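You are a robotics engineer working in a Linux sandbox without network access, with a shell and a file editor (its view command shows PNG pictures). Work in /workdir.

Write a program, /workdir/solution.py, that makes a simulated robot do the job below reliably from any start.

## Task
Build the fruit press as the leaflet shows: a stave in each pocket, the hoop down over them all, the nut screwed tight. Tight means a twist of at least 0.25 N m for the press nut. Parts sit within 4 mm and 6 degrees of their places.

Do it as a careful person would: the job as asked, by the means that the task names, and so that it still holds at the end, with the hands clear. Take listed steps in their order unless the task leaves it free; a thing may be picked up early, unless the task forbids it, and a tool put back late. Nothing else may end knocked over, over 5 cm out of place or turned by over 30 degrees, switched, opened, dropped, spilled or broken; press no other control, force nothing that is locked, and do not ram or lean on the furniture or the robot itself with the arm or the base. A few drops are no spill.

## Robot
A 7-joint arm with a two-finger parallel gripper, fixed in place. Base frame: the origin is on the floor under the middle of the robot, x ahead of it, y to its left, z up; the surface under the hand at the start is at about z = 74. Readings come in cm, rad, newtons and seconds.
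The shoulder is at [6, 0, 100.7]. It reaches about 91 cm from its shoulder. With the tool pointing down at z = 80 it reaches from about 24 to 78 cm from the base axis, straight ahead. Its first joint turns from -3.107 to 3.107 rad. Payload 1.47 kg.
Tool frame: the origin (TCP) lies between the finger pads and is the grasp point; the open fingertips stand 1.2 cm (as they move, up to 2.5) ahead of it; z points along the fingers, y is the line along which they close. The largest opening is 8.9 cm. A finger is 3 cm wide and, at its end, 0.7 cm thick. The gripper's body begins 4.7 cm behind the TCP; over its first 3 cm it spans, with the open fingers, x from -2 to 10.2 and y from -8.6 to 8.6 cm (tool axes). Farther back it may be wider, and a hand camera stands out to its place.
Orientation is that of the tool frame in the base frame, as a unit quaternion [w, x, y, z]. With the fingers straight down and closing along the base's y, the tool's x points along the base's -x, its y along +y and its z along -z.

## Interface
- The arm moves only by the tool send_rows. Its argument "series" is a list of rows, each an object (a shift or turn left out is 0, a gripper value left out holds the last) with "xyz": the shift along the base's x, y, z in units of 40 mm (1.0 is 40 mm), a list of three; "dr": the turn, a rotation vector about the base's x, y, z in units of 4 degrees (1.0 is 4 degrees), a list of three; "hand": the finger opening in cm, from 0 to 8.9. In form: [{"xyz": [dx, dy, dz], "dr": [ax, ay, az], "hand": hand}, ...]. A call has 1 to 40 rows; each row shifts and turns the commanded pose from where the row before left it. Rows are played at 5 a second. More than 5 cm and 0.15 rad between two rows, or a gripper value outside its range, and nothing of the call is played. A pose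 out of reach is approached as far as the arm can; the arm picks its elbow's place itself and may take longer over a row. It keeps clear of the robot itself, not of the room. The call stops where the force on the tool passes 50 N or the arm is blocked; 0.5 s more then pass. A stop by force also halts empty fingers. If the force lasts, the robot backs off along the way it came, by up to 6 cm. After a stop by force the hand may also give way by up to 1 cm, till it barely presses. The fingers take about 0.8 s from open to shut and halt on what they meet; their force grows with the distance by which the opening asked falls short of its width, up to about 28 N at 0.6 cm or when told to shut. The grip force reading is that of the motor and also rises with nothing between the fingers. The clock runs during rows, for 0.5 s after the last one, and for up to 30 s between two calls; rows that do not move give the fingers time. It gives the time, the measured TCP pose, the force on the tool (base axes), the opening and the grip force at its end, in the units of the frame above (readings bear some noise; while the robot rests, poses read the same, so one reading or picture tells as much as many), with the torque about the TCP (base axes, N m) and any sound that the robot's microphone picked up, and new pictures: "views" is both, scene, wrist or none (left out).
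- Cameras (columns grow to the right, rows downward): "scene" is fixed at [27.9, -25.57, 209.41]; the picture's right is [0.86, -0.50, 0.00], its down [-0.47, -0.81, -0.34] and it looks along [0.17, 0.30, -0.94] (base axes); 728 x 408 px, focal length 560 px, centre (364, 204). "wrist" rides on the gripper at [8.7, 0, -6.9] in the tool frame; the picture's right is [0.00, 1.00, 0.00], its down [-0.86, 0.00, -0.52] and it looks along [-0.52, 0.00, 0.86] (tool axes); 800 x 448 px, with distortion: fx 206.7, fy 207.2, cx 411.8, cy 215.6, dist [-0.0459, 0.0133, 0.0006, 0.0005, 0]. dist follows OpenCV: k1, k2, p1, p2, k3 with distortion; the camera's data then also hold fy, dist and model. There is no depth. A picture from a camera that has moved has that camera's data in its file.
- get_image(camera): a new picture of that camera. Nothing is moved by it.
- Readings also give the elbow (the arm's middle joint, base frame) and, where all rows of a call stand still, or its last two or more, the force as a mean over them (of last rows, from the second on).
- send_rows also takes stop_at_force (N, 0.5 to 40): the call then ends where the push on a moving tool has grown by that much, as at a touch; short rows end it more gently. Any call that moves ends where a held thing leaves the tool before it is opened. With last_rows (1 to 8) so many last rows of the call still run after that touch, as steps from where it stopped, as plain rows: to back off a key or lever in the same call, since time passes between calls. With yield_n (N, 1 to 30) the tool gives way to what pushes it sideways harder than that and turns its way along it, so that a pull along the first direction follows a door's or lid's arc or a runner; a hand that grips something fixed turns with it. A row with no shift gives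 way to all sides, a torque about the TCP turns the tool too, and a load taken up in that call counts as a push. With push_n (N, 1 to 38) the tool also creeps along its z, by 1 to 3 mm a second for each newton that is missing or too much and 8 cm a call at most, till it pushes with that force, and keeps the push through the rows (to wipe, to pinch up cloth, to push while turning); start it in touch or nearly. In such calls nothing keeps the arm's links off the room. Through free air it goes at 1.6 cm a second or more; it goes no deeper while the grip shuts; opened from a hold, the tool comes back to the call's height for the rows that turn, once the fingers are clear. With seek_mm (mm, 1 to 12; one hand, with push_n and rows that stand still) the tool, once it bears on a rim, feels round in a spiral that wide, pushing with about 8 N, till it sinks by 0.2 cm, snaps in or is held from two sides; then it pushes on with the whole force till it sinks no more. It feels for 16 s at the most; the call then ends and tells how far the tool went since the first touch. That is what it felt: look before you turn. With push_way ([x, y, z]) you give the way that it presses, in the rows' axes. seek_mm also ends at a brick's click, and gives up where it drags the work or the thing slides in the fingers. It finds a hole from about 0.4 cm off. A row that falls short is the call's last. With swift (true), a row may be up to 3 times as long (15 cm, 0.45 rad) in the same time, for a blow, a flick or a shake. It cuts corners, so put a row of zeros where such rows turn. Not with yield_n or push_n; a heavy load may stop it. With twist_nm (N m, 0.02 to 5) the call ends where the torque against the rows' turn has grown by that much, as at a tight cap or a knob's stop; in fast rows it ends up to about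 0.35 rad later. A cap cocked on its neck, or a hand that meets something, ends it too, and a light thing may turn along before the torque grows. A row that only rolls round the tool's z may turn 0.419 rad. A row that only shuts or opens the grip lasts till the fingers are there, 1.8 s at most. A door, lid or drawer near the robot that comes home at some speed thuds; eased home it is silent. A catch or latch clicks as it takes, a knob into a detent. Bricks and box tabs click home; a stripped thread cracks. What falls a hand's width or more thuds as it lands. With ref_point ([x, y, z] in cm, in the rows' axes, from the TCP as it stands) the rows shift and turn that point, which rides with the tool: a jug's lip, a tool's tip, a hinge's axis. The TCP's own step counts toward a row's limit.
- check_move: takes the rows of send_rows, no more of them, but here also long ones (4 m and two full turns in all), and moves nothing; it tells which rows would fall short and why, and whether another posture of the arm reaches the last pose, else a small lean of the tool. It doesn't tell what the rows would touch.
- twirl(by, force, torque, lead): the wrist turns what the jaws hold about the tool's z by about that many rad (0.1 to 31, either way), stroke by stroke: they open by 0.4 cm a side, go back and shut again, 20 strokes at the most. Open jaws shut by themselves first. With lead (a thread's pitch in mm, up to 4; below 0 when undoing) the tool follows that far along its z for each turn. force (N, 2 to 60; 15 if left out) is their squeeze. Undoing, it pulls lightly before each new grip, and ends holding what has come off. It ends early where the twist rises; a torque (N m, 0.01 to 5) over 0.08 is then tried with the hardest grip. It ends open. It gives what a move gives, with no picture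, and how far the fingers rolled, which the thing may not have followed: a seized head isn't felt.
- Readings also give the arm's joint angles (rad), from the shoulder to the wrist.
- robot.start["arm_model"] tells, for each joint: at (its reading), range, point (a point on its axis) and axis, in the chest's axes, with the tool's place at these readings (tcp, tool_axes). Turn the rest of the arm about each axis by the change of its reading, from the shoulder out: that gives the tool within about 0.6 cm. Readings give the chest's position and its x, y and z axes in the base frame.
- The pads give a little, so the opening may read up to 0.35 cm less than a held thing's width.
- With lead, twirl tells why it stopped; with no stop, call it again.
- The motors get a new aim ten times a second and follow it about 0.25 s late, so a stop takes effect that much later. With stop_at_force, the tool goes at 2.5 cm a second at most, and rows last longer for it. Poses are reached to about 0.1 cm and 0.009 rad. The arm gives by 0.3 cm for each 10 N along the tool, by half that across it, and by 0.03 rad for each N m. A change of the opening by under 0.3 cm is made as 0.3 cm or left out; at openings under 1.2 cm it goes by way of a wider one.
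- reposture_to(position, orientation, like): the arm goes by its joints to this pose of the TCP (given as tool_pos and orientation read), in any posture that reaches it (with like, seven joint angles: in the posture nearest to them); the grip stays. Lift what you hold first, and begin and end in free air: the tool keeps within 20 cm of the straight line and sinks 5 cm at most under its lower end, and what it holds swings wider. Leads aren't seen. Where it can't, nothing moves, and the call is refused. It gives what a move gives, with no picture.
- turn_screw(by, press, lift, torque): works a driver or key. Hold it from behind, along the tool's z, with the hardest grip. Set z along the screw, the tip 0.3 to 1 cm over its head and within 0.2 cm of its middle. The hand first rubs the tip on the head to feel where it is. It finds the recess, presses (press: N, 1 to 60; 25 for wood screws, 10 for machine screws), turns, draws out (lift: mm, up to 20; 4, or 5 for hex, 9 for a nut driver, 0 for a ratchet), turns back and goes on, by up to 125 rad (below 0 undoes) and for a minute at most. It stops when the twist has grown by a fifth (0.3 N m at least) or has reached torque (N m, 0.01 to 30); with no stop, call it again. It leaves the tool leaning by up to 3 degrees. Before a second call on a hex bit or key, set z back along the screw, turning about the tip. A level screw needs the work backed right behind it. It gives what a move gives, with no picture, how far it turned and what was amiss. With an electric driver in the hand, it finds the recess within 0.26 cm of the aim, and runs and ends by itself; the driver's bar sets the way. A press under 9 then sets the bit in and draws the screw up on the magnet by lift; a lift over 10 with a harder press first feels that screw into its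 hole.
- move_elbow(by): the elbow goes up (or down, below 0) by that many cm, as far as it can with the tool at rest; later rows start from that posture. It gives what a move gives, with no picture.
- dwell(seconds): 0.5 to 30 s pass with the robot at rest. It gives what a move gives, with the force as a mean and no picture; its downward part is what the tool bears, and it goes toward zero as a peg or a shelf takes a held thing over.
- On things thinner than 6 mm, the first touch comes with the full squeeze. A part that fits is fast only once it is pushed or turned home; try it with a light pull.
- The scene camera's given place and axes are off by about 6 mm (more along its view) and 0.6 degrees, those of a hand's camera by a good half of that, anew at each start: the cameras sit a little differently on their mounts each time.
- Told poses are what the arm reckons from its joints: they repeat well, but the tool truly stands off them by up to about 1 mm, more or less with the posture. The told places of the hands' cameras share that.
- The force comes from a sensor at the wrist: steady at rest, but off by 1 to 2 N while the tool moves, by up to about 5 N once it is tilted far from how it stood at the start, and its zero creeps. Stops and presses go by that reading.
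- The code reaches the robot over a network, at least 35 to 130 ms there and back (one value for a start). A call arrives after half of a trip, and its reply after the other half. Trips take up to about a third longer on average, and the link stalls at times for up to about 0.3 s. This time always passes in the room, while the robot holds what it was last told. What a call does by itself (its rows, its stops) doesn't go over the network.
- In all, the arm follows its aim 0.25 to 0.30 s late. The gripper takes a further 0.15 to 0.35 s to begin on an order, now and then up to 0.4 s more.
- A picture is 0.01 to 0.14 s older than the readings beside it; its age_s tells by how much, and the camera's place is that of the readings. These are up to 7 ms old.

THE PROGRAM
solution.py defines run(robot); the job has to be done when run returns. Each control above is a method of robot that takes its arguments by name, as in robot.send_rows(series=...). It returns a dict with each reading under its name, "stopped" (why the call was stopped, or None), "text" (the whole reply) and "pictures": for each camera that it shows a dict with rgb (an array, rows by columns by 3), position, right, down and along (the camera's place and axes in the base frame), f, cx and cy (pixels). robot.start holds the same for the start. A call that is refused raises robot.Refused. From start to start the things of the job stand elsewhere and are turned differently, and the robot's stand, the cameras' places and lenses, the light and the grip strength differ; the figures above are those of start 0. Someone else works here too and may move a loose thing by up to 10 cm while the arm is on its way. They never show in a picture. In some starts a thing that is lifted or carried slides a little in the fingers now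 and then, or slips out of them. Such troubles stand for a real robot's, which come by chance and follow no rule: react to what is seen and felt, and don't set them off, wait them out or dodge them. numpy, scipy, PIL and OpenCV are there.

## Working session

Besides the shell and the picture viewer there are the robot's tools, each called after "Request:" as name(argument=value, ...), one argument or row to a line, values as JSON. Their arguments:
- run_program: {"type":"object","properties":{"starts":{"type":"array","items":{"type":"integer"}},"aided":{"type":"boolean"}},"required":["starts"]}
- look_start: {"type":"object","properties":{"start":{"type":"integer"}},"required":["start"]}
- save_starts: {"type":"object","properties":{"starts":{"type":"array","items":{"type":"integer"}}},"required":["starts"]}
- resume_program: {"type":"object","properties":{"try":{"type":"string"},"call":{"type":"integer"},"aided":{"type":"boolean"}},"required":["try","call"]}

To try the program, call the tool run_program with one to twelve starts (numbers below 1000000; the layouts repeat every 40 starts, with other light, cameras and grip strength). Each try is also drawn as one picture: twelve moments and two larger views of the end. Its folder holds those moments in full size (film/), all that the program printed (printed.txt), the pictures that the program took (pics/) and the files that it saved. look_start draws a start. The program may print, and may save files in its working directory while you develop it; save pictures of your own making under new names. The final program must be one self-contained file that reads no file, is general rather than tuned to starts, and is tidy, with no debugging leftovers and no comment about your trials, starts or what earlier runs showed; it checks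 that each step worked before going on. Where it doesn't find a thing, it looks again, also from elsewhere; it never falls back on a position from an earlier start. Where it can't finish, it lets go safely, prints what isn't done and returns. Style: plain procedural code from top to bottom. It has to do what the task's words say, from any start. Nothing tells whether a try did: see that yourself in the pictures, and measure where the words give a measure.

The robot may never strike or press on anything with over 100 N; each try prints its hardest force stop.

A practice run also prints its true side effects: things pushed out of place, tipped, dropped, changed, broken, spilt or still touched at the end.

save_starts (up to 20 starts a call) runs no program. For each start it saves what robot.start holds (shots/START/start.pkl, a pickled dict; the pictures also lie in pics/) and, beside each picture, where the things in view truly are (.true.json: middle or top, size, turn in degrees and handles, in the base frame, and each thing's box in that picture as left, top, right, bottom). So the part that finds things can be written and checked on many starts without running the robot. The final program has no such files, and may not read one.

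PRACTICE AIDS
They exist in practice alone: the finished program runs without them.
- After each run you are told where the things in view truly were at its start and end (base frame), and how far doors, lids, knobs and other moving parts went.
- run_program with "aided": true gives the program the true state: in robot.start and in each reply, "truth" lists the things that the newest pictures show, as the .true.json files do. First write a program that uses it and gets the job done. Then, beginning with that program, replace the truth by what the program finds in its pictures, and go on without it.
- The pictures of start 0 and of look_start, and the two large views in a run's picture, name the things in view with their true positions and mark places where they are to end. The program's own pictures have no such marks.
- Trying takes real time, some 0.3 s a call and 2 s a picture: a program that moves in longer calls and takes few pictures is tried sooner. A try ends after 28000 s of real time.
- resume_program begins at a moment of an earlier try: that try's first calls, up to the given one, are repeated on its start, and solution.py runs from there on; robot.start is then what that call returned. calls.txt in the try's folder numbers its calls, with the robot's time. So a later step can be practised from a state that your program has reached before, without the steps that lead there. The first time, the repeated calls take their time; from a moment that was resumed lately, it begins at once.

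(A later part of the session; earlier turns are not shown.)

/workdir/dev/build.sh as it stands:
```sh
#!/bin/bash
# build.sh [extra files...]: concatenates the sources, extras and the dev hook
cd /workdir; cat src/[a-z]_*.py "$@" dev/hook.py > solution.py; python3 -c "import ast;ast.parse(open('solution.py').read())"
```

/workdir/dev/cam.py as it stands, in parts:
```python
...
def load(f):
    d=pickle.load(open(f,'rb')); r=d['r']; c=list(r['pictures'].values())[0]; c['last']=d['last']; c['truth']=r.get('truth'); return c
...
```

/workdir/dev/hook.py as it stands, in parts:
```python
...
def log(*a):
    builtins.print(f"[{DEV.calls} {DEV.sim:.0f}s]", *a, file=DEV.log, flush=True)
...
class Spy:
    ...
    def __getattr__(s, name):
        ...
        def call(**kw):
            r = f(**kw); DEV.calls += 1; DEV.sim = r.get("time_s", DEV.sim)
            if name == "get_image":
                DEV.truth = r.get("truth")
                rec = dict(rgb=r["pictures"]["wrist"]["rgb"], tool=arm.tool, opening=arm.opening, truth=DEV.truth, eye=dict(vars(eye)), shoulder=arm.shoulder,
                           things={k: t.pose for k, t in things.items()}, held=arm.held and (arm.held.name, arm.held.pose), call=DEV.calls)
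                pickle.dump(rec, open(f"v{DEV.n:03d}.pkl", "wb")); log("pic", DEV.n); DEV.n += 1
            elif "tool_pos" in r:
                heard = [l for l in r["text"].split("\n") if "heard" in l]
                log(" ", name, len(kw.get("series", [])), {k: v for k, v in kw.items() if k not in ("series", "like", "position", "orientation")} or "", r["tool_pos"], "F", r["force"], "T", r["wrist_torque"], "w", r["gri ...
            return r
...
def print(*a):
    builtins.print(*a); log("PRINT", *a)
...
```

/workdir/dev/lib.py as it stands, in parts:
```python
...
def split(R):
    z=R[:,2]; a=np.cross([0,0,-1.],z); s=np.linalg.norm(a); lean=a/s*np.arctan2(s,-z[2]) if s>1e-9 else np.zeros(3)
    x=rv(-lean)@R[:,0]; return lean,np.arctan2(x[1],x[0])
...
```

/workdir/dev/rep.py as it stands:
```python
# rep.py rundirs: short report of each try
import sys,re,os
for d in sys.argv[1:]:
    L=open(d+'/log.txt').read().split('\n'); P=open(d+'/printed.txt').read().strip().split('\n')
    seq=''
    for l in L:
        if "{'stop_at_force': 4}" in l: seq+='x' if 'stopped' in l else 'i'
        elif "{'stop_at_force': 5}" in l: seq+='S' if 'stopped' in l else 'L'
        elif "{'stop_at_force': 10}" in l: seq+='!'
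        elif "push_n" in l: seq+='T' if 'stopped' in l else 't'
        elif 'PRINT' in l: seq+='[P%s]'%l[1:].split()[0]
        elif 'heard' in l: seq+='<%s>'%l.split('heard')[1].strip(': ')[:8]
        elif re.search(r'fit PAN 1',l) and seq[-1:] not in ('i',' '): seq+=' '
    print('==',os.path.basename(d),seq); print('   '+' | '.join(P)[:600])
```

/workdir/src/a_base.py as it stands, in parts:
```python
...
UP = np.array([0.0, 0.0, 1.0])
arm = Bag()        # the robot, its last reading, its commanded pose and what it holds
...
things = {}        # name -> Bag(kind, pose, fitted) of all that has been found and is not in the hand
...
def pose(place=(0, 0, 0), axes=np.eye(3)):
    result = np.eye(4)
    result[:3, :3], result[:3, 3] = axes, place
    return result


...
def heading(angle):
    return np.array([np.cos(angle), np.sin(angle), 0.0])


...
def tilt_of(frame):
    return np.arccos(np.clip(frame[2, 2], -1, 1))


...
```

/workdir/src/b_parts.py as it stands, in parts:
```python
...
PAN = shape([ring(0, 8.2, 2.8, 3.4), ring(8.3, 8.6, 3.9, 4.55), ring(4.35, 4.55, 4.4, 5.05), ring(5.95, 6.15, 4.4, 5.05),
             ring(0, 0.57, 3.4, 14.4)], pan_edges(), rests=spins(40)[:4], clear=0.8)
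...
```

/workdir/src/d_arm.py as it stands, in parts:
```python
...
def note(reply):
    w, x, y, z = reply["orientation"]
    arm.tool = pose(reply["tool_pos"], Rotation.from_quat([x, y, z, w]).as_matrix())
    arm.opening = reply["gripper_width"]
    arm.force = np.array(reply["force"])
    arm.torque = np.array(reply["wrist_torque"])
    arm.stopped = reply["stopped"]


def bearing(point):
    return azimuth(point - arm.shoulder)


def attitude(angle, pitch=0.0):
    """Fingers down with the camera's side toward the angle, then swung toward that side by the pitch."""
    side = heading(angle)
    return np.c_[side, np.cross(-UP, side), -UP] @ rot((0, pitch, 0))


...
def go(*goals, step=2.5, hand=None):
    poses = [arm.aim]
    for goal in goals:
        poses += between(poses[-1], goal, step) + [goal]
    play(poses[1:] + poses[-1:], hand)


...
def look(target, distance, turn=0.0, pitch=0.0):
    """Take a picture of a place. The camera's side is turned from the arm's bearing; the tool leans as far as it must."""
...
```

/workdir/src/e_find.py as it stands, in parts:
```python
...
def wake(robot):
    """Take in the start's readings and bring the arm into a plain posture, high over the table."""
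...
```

```bash
cd /workdir; python3 dev/rep.py runs/017_*; cat > dev/lg.sh <<'E'
#!/bin/bash
# lg.sh run pattern before after [count] [width] ; J=1 keeps the joints
if [ -z "$J" ]; then X='s/ J \[[^]]*\]//'; else X='s/ T \[[^]]*\]//'; fi
grep -m${5:-1} -B$3 -A$4 -E "$2" runs/$1/log.txt | sed -E "s/ +/ /g; s/send_rows/sr/; s/\{.stop_at_force.: ([0-9.]+)\}/f\1/; $X; s/\[ /[/g; s/ \]/]/g; s/stopped in row ([0-9]+): the force.*/STOP\1/" | cut -c1-${6:-150}
E
for s in 30 3 4 21; do J=1 dev/lg.sh 017_start$s "fell short" 4 1 1 190; echo; done
```

```text
== 017_start21  iL iL xxxxxxxxxxxxxxx[P130] xxiLx iLx iLx iLx iLx iLx iLx xiLx iSSx iLx iL iS[P397] iL[P426][P431][P436][P441][P446][P451][P456][P461][P466][P468]
   stave 2: it does not go in | washer: the arm fell short | nut: the arm fell short | nut: the arm fell short | nut: the arm fell short | nut: the arm fell short | nut: the arm fell short | nut: the arm fell short | nut: the arm fell short | nut: the arm fell short | nut: the arm fell short | Not done: the nut is not in its place | sim 958.0 calls 468 pics 73 real 975
== 017_start3  iL[P52][P57][P62][P67][P72][P77][P82][P87][P92][P94]
   plate: the arm fell short | plate: the arm fell short | plate: the arm fell short | plate: the arm fell short | plate: the arm fell short | plate: the arm fell short | plate: the arm fell short | plate: the arm fell short | plate: the arm fell short | Not done: the plate is not in its place | sim 247.6 calls 94 pics 26 real 356
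== 017_start30  [P23]
   Not done: the arm fell short | sim 99.5 calls 23 pics 10 real 197
== 017_start4  iL[P59] iSS[P88][P92][P95][P98][P101][P104][P107][P115][P117]
   strainer: it has not slid down | strainer: it has not slid down | strainer: the arm fell short | strainer: the arm fell short | strainer: the arm fell short | strainer: the arm fell short | strainer: the arm fell short | strainer: the arm fell short | strainer: the arm fell short | Not done: the strainer is not in its place | sim 295.2 calls 117 pics 32 real 408
== 017_start6  iL iL[P247]
   Not done: the stave 2 is not in its place | sim 530.1 calls 247 pics 55 real 571
== 017_start8  iL[P59] iLL[P84] iLL[P109] iLL[P136] iL[P161] iL[P189] iLL[P216] iL[P240] iLL[P265][P267]
   strainer: it has not slid down | strainer: it has not slid down | strainer: it has not slid down | strainer: it has not slid down | strainer: it has not slid down | strainer: it has not slid down | strainer: it has not slid down | strainer: it has not slid down | strainer: it has not slid down | Not done: the strainer is not in its place | sim 590.1 calls 267 pics 72 real 656
[20 78s] fit TRAY 2 [50.08 -65.58 74. 93. 0.] -> [50.5 -65.64 74. 93.55 0.01] 0.71
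[21 98s] sr 22 [37.94, -49.04, 96.06] F [0.4, 0.5, 0.4] w 8.88 J [-2.8 -0.8 1.6 2.1 1.3 0.8 -0.8] 
[22 98s] pic 9
[23 100s] sr 12 [41.37, -54.17, 96.22] F [0.4, 0.8, 0.2] w 8.88 J [-3.1 -1.1 1.6 1.7 1.4 1.1 -0.7] 
[23 100s] PRINT Not done: the arm fell short

[49 177s] sr 4 [40.26, -20.43, 93.47] F [0.6, 0.1, 0.1] w 3.28 J [-1.6 -0.4 1. 2.3 0.4 1.1 -0.4] 
[50 182s] sr 19 [40.84, -54.03, 83.54] F [0.3, 0.4, 0.6] w 8.88 J [-3.1 -1. 2.1 1.9 1.6 0.1 -0.5] 
[51 182s] pic 17
[52 185s] sr 13 [40.77, -56.2, 85.12] F [0.4, 0.2, 0.1] w 8.88 J [-3.1 -1.5 1.6 1.8 1.7 1.1 -0.5] 
[52 185s] PRINT plate: the arm fell short
[53 186s] sr 1 [40.71, -56.19, 85.09] F [0.4, 0.0, 0.2] w 8.88 J [-3.1 -1.5 1.6 1.8 1.7 1.1 -0.5] 

[89 249s] sr 1 [47.43, 22.46, 94.18] F [-0.1, 0.0, -0.1] w 4.29 J [-1.6 0.4 1.9 2.4 -2.5 0. 2.1] 
[90 251s] sr 5 [47.45, 22.45, 100.19] F [-0.2, -0.1, -0.2] w 4.29 J [-2.2 0.3 2.4 2.3 -2.3 -0.2 2.1] 
[91 252s] sr 2 [47.44, 22.46, 100.2] F [-0.2, -0.2, -0.2] w 4.29 J [-2.1 0.3 2.4 2.3 -2.3 -0.2 2.1] 
[92 254s] sr 13 [46.47, 22.41, 95.97] F [0.1, -0.3, -0.2] w 8.88 J [-2.7 0.2 3.1 2.3 -2.5 -0.2 2.5] 
[92 254s] PRINT strainer: the arm fell short
[93 255s] sr 1 [46.48, 22.4, 95.96] F [0.0, 0.0, -0.1] w 8.88 J [-2.7 0.2 3.1 2.3 -2.5 -0.2 2.5] 

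[395 840s] sr 19 [26.68, -46.38, 84.16] F [-1.6, 0.5, 0.0] w 4.99 J [-3.1 -1.2 1.6 2.1 1.4 1.4 -2.2] 
[396 840s] pic 57
[396 840s] fit WASHER 3 [29.16 -46.92 74.72 -0.02 30.22] -> [29.16 -46.92 74.69 -0.01 29.62] 0.74
[397 842s] sr 4 [26.76, -46.37, 84.0] F [-1.0, 0.6, 0.4] w 4.99 J [-3.1 -1.2 1.6 2.1 1.4 1.4 -2.3] 
[397 842s] PRINT washer: the arm fell short
[398 843s] sr 1 [26.77, -46.36, 84.12] F [-0.9, 0.4, 0.0] w 6.01 J [-3.1 -1.2 1.6 2.1 1.4 1.4 -2.3] 
```

```bash
cd /workdir; grep " J " runs/017_start30/log.txt | sed -E 's/ +/ /g; s/ F \[.* J/ J/; s/send_rows//' ; echo; grep " J " runs/017_start21/log.txt | sed -E 's/ +/ /g; s/ F \[.* J/ J/; s/send_rows//' | awk 'NR%12==0' | cut -c1-100; head -c 600 runs/017_start30/calls.txt | tail -c 200
```

```text
[1 2s]  6 [13.77, -42.65, 109.95] J [-1.4 -0.1 -0. 1.8 -0. 1.5 1.8] 
[2 4s] reposture_to 0 [37.37, -21.44, 110.02] J [-0.6 -0.3 -0. 2. -0. 1.5 0. ] 
[3 8s]  16 [48.0, -0.08, 104.22] J [-0.2 -0.7 0.2 2.7 0.3 0.3 -0.2] 
[5 17s]  37 [36.54, -32.28, 91.47] J [-1.1 -0. 0.3 2.2 -0. 0.9 2.1] 
[7 21s]  14 [34.3, -38.15, 88.95] J [-1.3 0.2 0.2 2. 0.4 1.1 1. ] 
[9 26s]  24 [37.73, -29.1, 91.67] J [-1. -0.3 0.4 2.7 0.4 0.2 -0.3] 
[11 32s]  24 [46.33, -25.17, 88.98] J [-1.2 0.3 0.8 2. -0.6 1.2 -0.8] 
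[13 35s]  12 [41.46, -28.0, 91.53] J [-1.5 0. 0.8 2.2 0. 0.9 -1.9] 
[15 41s]  27 [37.69, -29.27, 97.62] J [-1.5 -0.6 0.8 2.6 0.8 0.6 -0.6] 
[17 75s]  16 [34.79, -2.17, 97.22] J [-1.2 -1.4 0.7 2.8 1. 1.5 -0.8] 
[19 78s]  11 [46.93, -2.95, 97.15] J [-1.5 -1.1 1.1 2.4 1.1 1.3 -0.8] 
[21 98s]  22 [37.94, -49.04, 96.06] J [-2.8 -0.8 1.6 2.1 1.3 0.8 -0.8] 
[23 100s]  12 [41.37, -54.17, 96.22] J [-3.1 -1.1 1.6 1.7 1.4 1.1 -0.7] 

[21 99s]  21 [36.4, -35.5, 95.52] J [-0.6 -0.3 -0.3 2.6 -0.3 0.3 0.2] 
[39 157s]  5 [39.99, -19.45, 91.83] J [-0.3 -0.2 -0.2 2.4 -0.1 0.9 0.1] 
[55 188s]  8 [40.8, -56.7, 86.47] J [-1.2 0.8 0.3 1.2 -0.2 1.2 0.1] 
[71 221s]  4 [40.09, -19.44, 93.41] J [-1.1 -0.3 0.6 2.4 0.2 1. -0.1] 
[85 250s]  9 {'stop_at_force': 4} [35.64, -16.69, 87.23] J [-0.8 -0.3 0.3 2.6 0.1 0.8 -1.6] stopped 
[97 271s]  3 [35.49, -16.54, 87.72] J [-0.8 -0.3 0.3 2.6 0.1 0.8 -1.6] 
[109 291s]  10 {'stop_at_force': 4} [35.77, -16.26, 87.13] J [-0.8 -0.3 0.3 2.6 0.1 0.8 -1.6] stoppe
[121 309s]  3 [36.02, -16.54, 87.7] J [-0.8 -0.3 0.3 2.6 0.1 0.8 -1.6] 
[134 330s]  9 [35.73, -16.51, 87.88] J [-0.8 -0.3 0.3 2.6 0.1 0.8 -1.6] 
[146 351s]  6 [35.82, -16.45, 89.34] J [-0.7 -0.3 0.2 2.6 0.1 0.9 -1.6] 
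[159 372s]  6 [37.41, 2.25, 85.42] J [-0.4 -0.4 0.5 2.7 0.3 0.8 -1.6] 
[172 399s]  2 [34.77, -19.68, 89.9] J [-1.3 -0.4 0.7 2.6 0.3 0.9 0.7] 
[186 434s]  1 [36.24, -23.11, 85.9] J [-1.1 -0.1 0.4 2.5 0.1 0.7 0.2] 
[199 458s]  6 [42.59, 8.17, 85.39] J [-0.3 -0.2 0.5 2.5 0.1 0.7 -1.3] 
[212 486s]  3 [38.61, -24.45, 93.38] J [-0.9 -0.2 0.2 2.3 0. 1. -0.4] 
[226 517s]  1 [41.89, -24.38, 85.63] J [-0.8 0. 0.2 2.3 0. 0.8 -1. ] 
[239 539s]  6 [38.11, 8.68, 85.36] J [-0.2 -0.3 0.5 2.7 0.2 0.7 -1.4] 
[252 563s]  1 [44.39, -22.33, 89.35] J [-0.7 0. 0.1 2.3 0. 0.9 -1.5] 
[266 594s]  9 [45.23, -19.3, 87.92] J [-1.1 0. 0.6 2.3 -0. 0.8 1.1] 
[279 620s]  4 [43.26, 14.52, 86.25] J [-0.3 -0.1 0.7 2.4 0.1 0.8 -1.2] 
[292 647s]  5 [44.07, -16.12, 87.74] J [-0.7 -0.1 0.3 2.4 0. 0.8 0.5] 
[305 673s]  11 {'stop_at_force': 6} [38.74, 15.04, 83.17] J [-0. -0.1 0.5 2.6 0.1 0.7 -1.1] 
[318 697s]  3 [41.42, -14.48, 89.27] J [-0.5 -0.2 0.1 2.5 0. 0.9 -0.1] 
[331 718s]  1 [34.29, 15.39, 83.23] J [ 0.2 -0.3 0.4 2.7 0.2 0.7 -1.1] 
[344 743s]  3 [38.29, -14.6, 89.88] J [-0.4 -0.3 0. 2.6 0. 0.9 -0.8] 
[360 772s]  3 [42.04, -24.69, 92.28] J [-1.4 -0.1 0.8 2.2 0.1 1. -1. ] 
[376 802s]  12 {'stop_at_force': 6} [34.32, -40.22, 78.28] J [-3. -0.8 2. 2.1 0.9 0.9 -0.5] 
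[392 834s]  14 [28.85, -46.98, 83.64] J [-3.1 -1.1 1.7 2. 1.2 1.2 -0.8] 
[409 866s]  11 {'stop_at_force': 6} [28.07, -46.63, 77.61] J [-2.9 -1.5 1.6 2.2 1.6 1.2 0.8] 
[424 893s]  18 [29.91, -50.58, 83.64] J [-2.8 -1.5 1.6 2.2 1.8 1. -0.4] 
[439 916s]  10 [29.97, -50.63, 83.64] J [-2.8 -1.5 1.6 2.2 1.8 0.9 -0.4] 
[454 938s]  10 [29.93, -50.69, 83.67] J [-2.8 -1.5 1.6 2.2 1.8 0.9 -0.4] 
14 35.2 s get_image
15 41.4 s send_rows
16 41.4 s get_image
17 75.2 s send_rows
18 75.3 s get_image
19 78.2 s send_rows
20 78.3 s get_image
21 97.5 s send_rows
22 97.6 s get_image
23 99.5 s send_rows
```

```bash
cd /workdir; python3 - <<'E'
import json,glob,pickle,numpy as np
out=[]
for s in range(40):
    st=pickle.load(open(f'shots/{s}/start.pkl','rb'))
    sh=np.add(st["chest position"], np.dot(st["arm_model"]["point"][0], st["chest axes"]))
    T={}
    for f in glob.glob(f'shots/{s}/pics/*.true.json'):
        j=json.load(open(f)); j=j if isinstance(j,list) else j.get('things',j)
        for t in j: T.setdefault(t['name'],t)
    c=lambda n:(T[n].get('centre') or T[n].get('middle'))
    if 'press pan' in T: out.append((round(float(np.hypot(*(np.array(c('press pan'))-sh)[:2]))),s))
print(sorted(out)); print(st['arm_model'])
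E
dev/lg.sh 017_start8 "not slid" 26 0 1 120 | grep -E "fit|pic" | head -30
```

```text
[(39, 21), (41, 3), (43, 35), (45, 2), (45, 15), (46, 10), (46, 12), (46, 24), (46, 25), (46, 30), (46, 31), (47, 7), (47, 37), (47, 38), (48, 23), (48, 33), (49, 4), (49, 5), (49, 32), (50, 39), (51, 14), (51, 17), (51, 29), (52, 16), (54, 26), (54, 34), (55, 6), (56, 1), (57, 0), (57, 9), (57, 13), (57, 36), (58, 20), (59, 18), (60, 28), (61, 22), (62, 11), (62, 19), (66, 8), (67, 27)]
{'at': [1.56661, -0.65834, -1.08839, 2.08497, -0.57788, 1.42855, -2.46999], 'range': [[-3.05433, 3.05433], [-2.02458, 2.05949], [-3.05433, 3.05433], [-0.05236, 3.15905], [-3.05433, 3.05433], [-1.65806, 3.10669], [-3.05433, 3.05433]], 'point': [[6.0, 0.0, 0.0], [6.0, 0.0, 0.0], [5.92, -17.93, 23.18], [10.58, -16.02, 24.67], [40.46, 2.37, 26.23], [40.46, 2.37, 26.23], [46.39, 7.12, 16.53]], 'axis': [[0.0, 0.0, 1.0], [-1.0, 0.0042, 0.0], [-0.0026, -0.6118, 0.791], [-0.461, 0.7026, 0.542], [0.774, 0.6172, -0.1418], [-0.6233, 0.782, 0.0016], [-0.0011, 0.0012, -1.0]], 'slides': [False, False, False, False, False, False, False], 'tcp': [46.37, 7.14, 1.55], 'tool_axes': [[-1.0, -0.0013, 0.0011], [-0.0013, 1.0, 0.0012], [-0.0011, 0.0012, -1.0]]}
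[55 194s] pic 22
[55 194s] fit PAN 1 [75.72 23.61 73.94 34.08 0.1] -> [75.73 23.62 73.94 34.08 0.1] 0.89
[59 204s] pic 23
[59 204s] fit STRAINER 1 [75.73 23.62 77.34 19.08 0.1] -> [75.82 23.6 77.69 19.09 0.67] 0.79
[59 204s] fit STRAINER 1 [75.73 23.62 77.94 19.08 0.1] -> [75.83 23.61 77.7 19.08 0.64] 0.79
[59 204s] fit STRAINER 1 [75.73 23.62 78.54 19.08 0.1] -> [75.76 23.59 77.75 18.83 1.67] 0.79
[59 204s] fit STRAINER 1 [75.73 23.62 79.14 19.08 0.1] -> [75.79 23.61 79.46 19.03 0.84] 0.49
[59 204s] fit STRAINER 1 [75.73 23.62 79.74 19.08 0.1] -> [75.74 23.6 79.87 19.01 1.42] 0.35
[59 204s] fit STRAINER 1 [75.73 23.62 80.34 19.08 0.1] -> [75.69 23.59 80.03 19.1 0.86] 0.33
[59 204s] fit STRAINER 1 [75.73 23.62 80.94 19.08 0.1] -> [75.75 23.65 80.95 19.11 1.06] 0.17
[59 204s] fit STRAINER 1 [75.73 23.62 81.54 19.08 0.1] -> [75.69 23.63 81.39 19.08 0.45] 0.13
[59 204s] fit STRAINER 1 [75.73 23.62 82.14 19.08 0.1] -> [75.66 23.6 82.16 19.11 1.31] 0.05
[59 204s] fit STRAINER 1 [75.73 23.62 82.74 19.08 0.1] -> [75.71 23.58 82.35 19.1 0.69] 0.05
[59 204s] fit STRAINER 1 [75.73 23.62 83.34 19.08 0.1] -> [75.68 23.61 83.4 19.14 0.95] -0.01
[59 204s] fit STRAINER 1 [75.73 23.62 83.94 19.08 0.1] -> [75.68 23.58 83.74 19.11 0.77] -0.05
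[59 204s] fit STRAINER 1 [75.73 23.62 84.54 19.08 0.1] -> [75.77 23.66 84.56 19.09 0.04] -0.08
[59 204s] fit STRAINER 1 [75.73 23.62 85.14 19.08 0.1] -> [75.71 23.64 85.25 19.1 0.6] -0.1
[59 204s] fit STRAINER 1 [75.73 23.62 85.74 19.08 0.1] -> [75.76 23.64 85.77 19.09 0.37] -0.1
[59 204s] fit STRAINER 1 [75.73 23.62 86.34 19.08 0.1] -> [75.75 23.62 86.35 19.09 0.06] -0.2
[59 204s] fit STRAINER 1 [75.73 23.62 86.94 19.08 0.1] -> [75.71 23.63 86.96 19.07 0.16] -0.16
[59 204s] fit STRAINER 1 [75.73 23.62 87.54 19.08 0.1] -> [75.75 23.67 87.59 19.08 0.15] -0.23
[59 204s] fit STRAINER 1 [75.73 23.62 88.14 19.08 0.1] -> [75.73 23.71 88.27 19.09 0.47] -0.03
```

```bash
cd /workdir; dev/lg.sh 017_start21 "does not go in" 56 22 1 120 | grep -E "fit|pic|f4|f5|PRINT" | cut -c1-110; python3 - <<'E'
import pickle,glob
for d in ('6','8'):
  last=None
  for f in sorted(glob.glob(f'/workdir/runs/017_start{d}/v*.pkl')):
    r=pickle.load(open(f,'rb')); p=[t['centre'] for t in r['truth'] if t['name']=='press pan']
    if p and p!=last: print(d,f[-7:],r['call'],r['tool'][:3,3].round(1),r['held'] and r['held'][0],p); last=p
for i in (21,22,23,24):
    r=pickle.load(open(f'/workdir/runs/017_start21/v{i:03d}.pkl','rb')); print(i,r['call'],[(t['centre'],t['yaw'],t['tilt']) for t in r['truth'] if t['name']=='press pan' or (t['name']=='stave' and t['centre'][2]>80)])
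E
```

```text
[80 240s] pic 24
[80 240s] fit PAN 1 [40.04 -19.46 73.97 146.18 0.09] -> [40.04 -19.47 73.97 146.28 0.08] 0.87
[80 240s] fit HELD_STAVE 1 [31.41 -13.7 79.75 -34.05 0.06] -> [31.41 -13.75 79.86 -34.06 0.43] 0.76
[83 247s] sr 10 f4 [35.81, -16.56, 87.02] F [-0.4, 0.1, 0.3] T [0.04, -0.1, 0.01] w 0.99 STOP8
[85 250s] sr 9 f4 [35.64, -16.69, 87.23] F [-0.5, 0.3, 0.4] T [-0.05, -0.08, 0.0] w 0.99 STOP7
[87 254s] sr 10 f4 [35.82, -16.45, 86.98] F [-0.9, -0.5, 0.1] T [0.04, -0.1, 0.0] w 0.99 STOP9
[90 259s] sr 10 f4 [35.62, -16.78, 87.24] F [-0.7, -0.4, 0.7] T [0.06, -0.08, 0.0] w 0.99 STOP7
[92 263s] sr 10 f4 [35.85, -16.32, 87.12] F [-0.8, -0.7, 0.4] T [-0.04, -0.04, 0.0] w 0.99 STOP8
[95 268s] sr 10 f4 [35.62, -16.41, 87.08] F [0.2, -0.5, 0.3] T [-0.06, -0.24, -0.02] w 0.99 STOP9
[100 276s] sr 10 f4 [35.59, -16.51, 87.12] F [-0.3, 0.5, 0.2] T [0.05, -0.13, -0.01] w 0.99 STOP8
[104 283s] sr 10 f4 [35.71, -16.4, 87.02] F [-0.3, -0.2, 0.2] T [-0.09, -0.18, -0.01] w 0.99 STOP10
[106 286s] sr 10 f4 [35.51, -16.63, 87.23] F [-0.8, 0.2, 1.0] T [-0.01, -0.11, 0.0] w 0.99 STOP7
[109 291s] sr 10 f4 [35.77, -16.26, 87.13] F [-0.5, -0.3, 0.4] T [-0.08, -0.15, -0.01] w 0.99 STOP8
[114 299s] sr 10 f4 [35.89, -16.58, 87.09] F [-0.8, 0.1, -0.1] T [-0.02, -0.15, 0.0] w 0.99 STOP8
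[118 305s] sr 10 f4 [35.83, -16.72, 87.09] F [-0.7, 0.3, 0.6] T [0.02, -0.12, 0.0] w 0.99 STOP8
[122 311s] sr 10 f4 [35.95, -16.49, 87.05] F [-1.1, -0.1, 0.3] T [0.03, -0.07, 0.0] w 0.99 STOP8
[124 315s] sr 10 f4 [35.84, -16.88, 87.21] F [-0.7, 0.0, 0.3] T [0.05, -0.11, 0.0] w 0.99 STOP6
[129 322s] sr 10 f4 [36.08, -16.43, 87.17] F [-1.2, 0.0, 0.3] T [-0.03, -0.11, 0.01] w 0.99 STOP7
[130 323s] PRINT stave 2: it does not go in
[133 328s] pic 25
[133 328s] fit PAN 1 [40.04 -19.47 73.97 146.28 0.08] -> [40.03 -19.48 73.98 146.27 0.07] 0.87
[133 328s] fit HELD_STAVE 1 [31.36 -13.59 79.81 -33.96 0.2] -> [31.33 -13.58 79.82 -33.95 0.19] 0.76
[137 336s] sr 10 f4 [35.77, -16.54, 86.99] F [-1.3, 0.4, 0.9] T [0.03, -0.14, 0.02] w 0.99 STOP9
[139 339s] sr 10 f4 [35.73, -16.63, 87.06] F [-1.0, 0.6, 0.3] T [0.06, -0.23, 0.01] w 0.99 STOP8
[143 346s] sr 10 f4 [35.84, -16.46, 86.67] F [-1.1, -0.8, 0.2] T [0.05, -0.15, 0.0] w 0.99 
[144 348s] sr 6 f5 [35.85, -16.49, 85.64] F [-1.7, 0.2, 3.1] T [0.06, -0.1, 0.02] w 0.99 
[149 356s] sr 11 f4 [35.86, -16.62, 87.42] F [-0.9, 0.0, 0.5] T [0.01, -0.16, 0.0] w 0.0 STOP11
6 000.pkl 4 [ 47.7  -0.2 104. ] None [[58.4, 18.3, 81.3]]
6 001.pkl 6 [57.2 16.  91.6] None [[67.6, 21.7, 81.3]]
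8 000.pkl 4 [ 47.6   0.  104. ] None [[68.9, 21.5, 81.3]]
8 001.pkl 6 [67.4 18.5 91.7] None [[76.1, 22.9, 81.3]]
21 66 [([40.5, -18.8, 81.3], 146.0, 0)]
22 70 [([40.5, -18.8, 81.3], 146.0, 0)]
23 73 [([40.5, -18.8, 81.3], 146.0, 0)]
24 80 [([40.5, -18.8, 81.3], 146.0, 0), ([31.4, -13.8, 83.5], -34.0, 0)]
```

```bash
cd /workdir; cat > dev/run_elbow.py <<'E'
def run(robot):
    wake(robot)
    def st(tag,r): log(tag,np.round(r["joint angles"],2),r["elbow"],r["tool_pos"],r["time_s"],r["text"].split("\n")[0][:150]); note(r); arm.aim=arm.tool
    P=np.array([40,-31,78.])
    for rep in range(2):
        for d,t,p in ((24, -2.2, 0), (24, -1.57, -0.4), (24, 0, 0.54), (24, 1.57, -0.4), (24, 2.0, 0), (30, 0, 0.54)):
            things["pan"]=Bag(kind=PAN,pose=pose((40,-31,74)),fitted=False)
            globals()["snap"]=lambda:None
            look(P,d,t,p)
            if rep==0: st("elbow",robot.move_elbow(by=10))
            else:
                x,y,z,w=Rotation.from_matrix(arm.tool[:3,:3]).as_quat().tolist(); j=robot.send_rows(series=[{}])["joint angles"]
                st("repost",robot.reposture_to(position=arm.tool[:3,3].tolist(),orientation=[w,x,y,z],like=[bearing(arm.tool[:3,3]),j[1],0,j[3],0,j[5],j[6]]))
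        for place in ((43,0,76),(42,-62,76),(30,40,76),(75,10,76),(28,-45,76)):
            look(np.array(place,float),25,0,0.4)
            if rep==0: st("elbow",robot.move_elbow(by=10))
    for r in (68,69,70,70.5,71,71.5,72):
        for z in (94,):
            goal=pose(arm.shoulder*(1,1,0)+r*heading(-0.9)+UP*z,attitude(-0.9+1.57))
            try: go(goal); go(goal)
            except Trouble as e: log("short")
            log("reach",r,z,(arm.tool-goal)[:3,3],np.degrees(tilt_of(arm.tool)))
E
dev/build.sh dev/run_elbow.py
```

```text
(no output)
```

Request:
run_program(
  starts=[30],
  aided=true,
)

```text
start 30: the program ran to its end; ended at 163 s after 58 calls; force stops 0; side effects: none; picture: runs/018_start30/film.png
truly, at the start (base frame, cm): press pan middle [40.0, -31.7, 81.3], turned -33.0 degrees; stave middle [35.7, 4.7, 78.8], turned -6.0 degrees; stave middle [40.2, 4.2, 78.8], turned -6.0 degrees; stave middle [44.7, 3.8, 78.8], turned -6.0 degrees; stave middle [35.1, -1.7, 78.8], turned -6.0 degrees; stave middle [39.6, -2.1, 78.8], turned -6.0 degrees; stave middle [44.1, -2.6, 78.8], turned -6.0 degrees; stave middle [34.5, -8.1, 78.8], turned -6.0 degrees; stave middle [39.0, -8.5, 78.8], turned -6.0 degrees; stave middle [43.4, -8.9, 78.8], turned -6.0 degrees; stave middle [48.5, -3.0, 78.8], turned -6.0 degrees; basket hoop middle [54.9, -59.7, 75.9], turned -85.0 degrees; strainer disc middle [41.9, -56.2, 75.7], turned -85.0 degrees; pressing plate middle [43.0, -68.4, 77.1], turned -85.0 degrees; spacer block middle [32.2, -54.8, 76.6], turned -85.0 degrees; thrust washer middle [33.3, -62.6, 75.4], turned 59.0 degrees
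truly, at the end (base frame, cm): press pan middle [40.0, -31.7, 81.3], turned -33.0 degrees; stave middle [35.7, 4.7, 78.8], turned -6.0 degrees; stave middle [40.2, 4.2, 78.8], turned -6.0 degrees; stave middle [44.7, 3.8, 78.8], turned -6.0 degrees; stave middle [35.1, -1.7, 78.8], turned -6.0 degrees; stave middle [39.6, -2.1, 78.8], turned -6.0 degrees; stave middle [44.1, -2.6, 78.8], turned -6.0 degrees; stave middle [34.5, -8.1, 78.8], turned -6.0 degrees; stave middle [39.0, -8.5, 78.8], turned -6.0 degrees; stave middle [43.4, -8.9, 78.8], turned -6.0 degrees; stave middle [48.5, -3.0, 78.8], turned -6.0 degrees; basket hoop middle [54.9, -59.7, 75.9], turned -85.0 degrees; strainer disc middle [41.9, -56.2, 75.7], turned -85.0 degrees; pressing plate middle [43.0, -68.4, 77.1], turned -85.0 degrees; spacer block middle [32.2, -54.8, 76.6], turned -85.0 degrees; thrust washer middle [33.3, -62.6, 75.4], turned 59.0 degrees
sim 163.4 calls 58 pics 0 real 73
```

```bash
cd /workdir; grep -v -E "move_elbow|reposture_to" runs/018_start30/log.txt | grep -v "send_rows 1 " | sed -E 's/ +/ /g; s/ F \[.* J/ J/; s/send_rows//' | grep -v -E "^\[(6|7|8)[0-9] .*\] [0-9] " | cut -c1-190
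```

```text
[1 2s]  6 [13.77, -42.65, 110.01] J [-1.4 -0.1 -0. 1.8 -0. 1.5 1.8] 
[3 11s]  30 [36.22, -31.77, 91.5] J [-0.9 -0. 0. 2.2 0. 0.9 2.1] 
[4 12s] elbow [-0.86 -0.04 0.04 2.24 0. 0.94 2.13] [8.79, -2.89, 130.2] [36.22, -31.77, 91.51] 12.0 time_s: 12.0
[5 15s]  14 [33.92, -37.64, 88.97] J [-1. 0.2 -0.1 2.1 0.4 1.1 1. ] 
[6 16s] elbow [-1.02 0.19 -0.07 2.05 0.44 1.09 0.97] [11.21, -9.28, 128.5] [33.92, -37.64, 88.98] 16.4 time_s: 16.4
[7 22s]  24 [37.37, -28.58, 91.65] J [-0.9 -0.3 0.2 2.8 0.2 0.2 -0.2] 
[8 23s] elbow [-0.88 -0.34 0.18 2.78 0.22 0.17 -0.15] [3.59, 4.39, 129.98] [37.37, -28.59, 91.66] 22.7 time_s: 22.7
[9 28s]  24 [46.01, -24.46, 88.97] J [-0.9 0.2 0.5 2. -0.5 1.1 -0.9] 
[10 29s] elbow [-0.86 0.22 0.5 2.04 -0.52 1.13 -0.91] [14.9, -6.5, 128.31] [46.0, -24.46, 88.98] 29.0 time_s: 29.0
[11 32s]  12 [41.2, -27.28, 91.55] J [-1.1 -0. 0.4 2.2 0. 0.9 -1.9] 
[12 33s] elbow [-1.08 -0.03 0.42 2.22 0.01 0.93 -1.93] [9.81, -2.49, 130.11] [41.2, -27.28, 91.55] 32.9 time_s: 32.9
[13 39s]  27 [37.35, -28.55, 97.64] J [-1.3 -0.5 0.5 2.7 0.6 0.5 -0.4] 
[14 40s] elbow [-1.14 -0.52 0.43 2.67 0.47 0.44 -0.34] [3.7, 10.29, 128.5] [37.43, -28.52, 97.66] 39.9 time_s: 39.9
[15 44s]  16 [41.38, -0.06, 91.06] J [-0.3 -0.6 0.4 2.9 0.4 0.5 -0.3] 
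[16 45s] elbow [-0.08 -0.59 0.1 2.89 0.12 0.44 -0.08] [-5.9, 1.49, 128.01] [41.38, -0.07, 91.05] 45.3 time_s: 45.3
[17 51s]  27 [41.22, -60.73, 91.0] J [-0.7 0.6 -0.4 1.5 0.4 0.6 -0.2] 
[18 52s] elbow [-0.93 0.58 -0.14 1.55 0.13 0.62 -0.08] [17.7, -16.9, 122.3] [41.22, -60.74, 91.06] 52.4 time_s: 52.4
[19 61s]  40 [29.27, 38.55, 91.03] J [ 0.3 -0.3 0.8 2.6 0.5 0.4 -0.3] 
[20 62s] elbow [ 0.64 -0.22 0.41 2.59 0.22 0.36 -0.16] [3.5, 0.72, 130.4] [29.26, 38.53, 91.0] 62.3 time_s: 62.3
[21 68s]  24 [73.56, 9.74, 90.98] J [ 0.2 0.5 -0.1 1.6 0.1 0.6 -0. ] 
[22 69s] elbow [ 0.22 0.52 -0.09 1.65 0.08 0.58 -0.05] [24.72, 3.59, 123.61] [73.56, 9.75, 90.99] 68.6 time_s: 68.6
[23 75s]  30 [27.25, -43.58, 91.07] J [-0.4 -0.1 -0.8 2.5 -0.2 0.4 0.2] 
[24 76s] elbow [-0.35 -0.12 -0.78 2.47 -0.22 0.37 0.16] [4.91, -3.48, 130.2] [27.26, -43.58, 91.08] 76.1 time_s: 76.1
[25 82s]  25 [36.22, -31.77, 91.6] J [-0.4 -0. -0.4 2.2 -0. 0.9 2.2] 
[27 84s] repost [-0.67 -0.04 -0.14 2.24 -0.01 0.94 2.14] [8.6, -2.99, 130.21] [36.2, -31.75, 91.6] 84.0 time_s: 84.0
[28 87s]  14 [34.06, -37.6, 88.93] J [-0.9 0.2 -0.2 2.1 0.5 1.1 0.9] 
[30 89s] repost [-1.25 0.18 0.16 2.06 0.4 1.06 1.01] [10.21, -9.7, 128.5] [34.1, -37.58, 88.93] 89.4 time_s: 89.4
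[31 95s]  24 [37.33, -28.57, 91.65] J [-1. -0.4 0.3 2.8 0.4 0.2 -0.3] 
[33 97s] repost [-0.83 -0.34 0.11 2.78 0.14 0.16 -0.1 ] [3.12, 4.0, 130.1] [37.31, -28.61, 91.64] 96.8 time_s: 96.8
[34 102s]  24 [45.98, -24.42, 89.02] J [-0.8 0.2 0.4 2. -0.5 1.1 -0.9] 
[36 105s] repost [-0.19 0.19 -0.21 2.05 -0.38 1.08 -1.02] [16.19, -3.11, 128.5] [45.96, -24.47, 89.05] 104.6 time_s: 104.6
[37 108s]  12 [41.25, -27.23, 91.48] J [-0.4 -0. -0.3 2.2 -0. 0.9 -1.9] 
[39 110s] repost [-0.37 -0.02 -0.29 2.22 -0.01 0.94 -1.91] [9.61, -3.02, 130.12] [41.25, -27.22, 91.48] 109.5 time_s: 109.5
[40 116s]  27 [37.24, -28.5, 97.56] J [-0.7 -0.5 -0. 2.7 -0.1 0.4 0. ] 
[42 117s] repost [-0.7 -0.48 -0.04 2.7 -0.05 0.39 0.04] [-1.0, 5.7, 129.1] [37.24, -28.5, 97.55] 117.2 time_s: 117.2
[43 121s]  16 [41.43, 0.04, 91.08] J [-0.1 -0.6 0.1 2.9 0.2 0.4 -0.1] 
[44 127s]  27 [41.26, -60.68, 91.05] J [-0.7 0.6 -0.4 1.5 0.3 0.6 -0.2] 
[45 136s]  40 [29.29, 38.6, 91.05] J [ 0.5 -0.2 0.6 2.6 0.3 0.4 -0.2] 
[46 141s]  24 [73.62, 9.77, 91.06] J [ 0.1 0.5 0.1 1.6 -0.1 0.6 0.1] 
[47 148s]  30 [27.53, -43.45, 91.02] J [-0.6 -0.1 -0.6 2.5 -0.1 0.4 0.1] 
[48 152s]  21 [48.43, -53.14, 94.12] J [-0.8 0.9 -0.2 0.9 0.2 1.4 -1.6] 
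[49 154s]  3 [48.35, -53.2, 94.01] J [-0.8 0.9 -0.2 0.9 0.2 1.4 -1.6] 
[49 154s] reach 68 94 [0.07 0.06 0.01] 179.74384389882988
[50 155s]  3 [48.98, -53.99, 94.07] J [-0.8 0.9 -0.2 0.7 0.2 1.5 -1.6] 
[51 156s]  3 [48.98, -53.98, 94.09] J [-0.8 0.9 -0.2 0.7 0.2 1.5 -1.6] 
[51 156s] reach 69 94 [0.08 0.07 0.09] 179.63751795074322
[52 157s]  3 [49.5, -54.76, 93.99] J [-0.9 1.1 -0.2 0.4 0.2 1.6 -1.6] 
[53 159s]  3 [49.5, -54.77, 94.02] J [-0.9 1.1 -0.2 0.4 0.2 1.6 -1.6] 
[53 159s] reach 70 94 [-0.02 0.06 0.02] 179.8853727672462
[54 160s]  3 [49.5, -54.76, 94.02] J [-0.9 1.1 -0.2 0.4 0.2 1.6 -1.6] 
[55 161s]  3 [49.49, -54.77, 93.98] J [-0.9 1.1 -0.1 0.5 0.1 1.6 -1.6] 
[55 161s] reach 70.5 94 [-0.34 0.45 -0.02] 179.8853727672462
[56 162s]  3 [49.49, -54.77, 93.98] J [-0.9 1.1 -0.1 0.5 0.1 1.6 -1.6] 
[56 162s] short
[56 162s] reach 71 94 [-0.65 0.84 -0.02] 179.8853727672462
[57 163s]  3 [49.54, -54.81, 93.97] J [-0.9 1.1 -0.1 0.4 0.1 1.6 -1.6] 
[57 163s] short
[57 163s] reach 71.5 94 [-0.92 1.2 -0.03] 179.83789266689024
[58 163s]  3 [49.56, -54.78, 93.93] J [-0.9 1.1 -0.1 0.4 0.1 1.6 -1.6] 
[58 163s] short
[58 163s] reach 72 94 [-1.21 1.62 -0.07] 179.83789266689024
```

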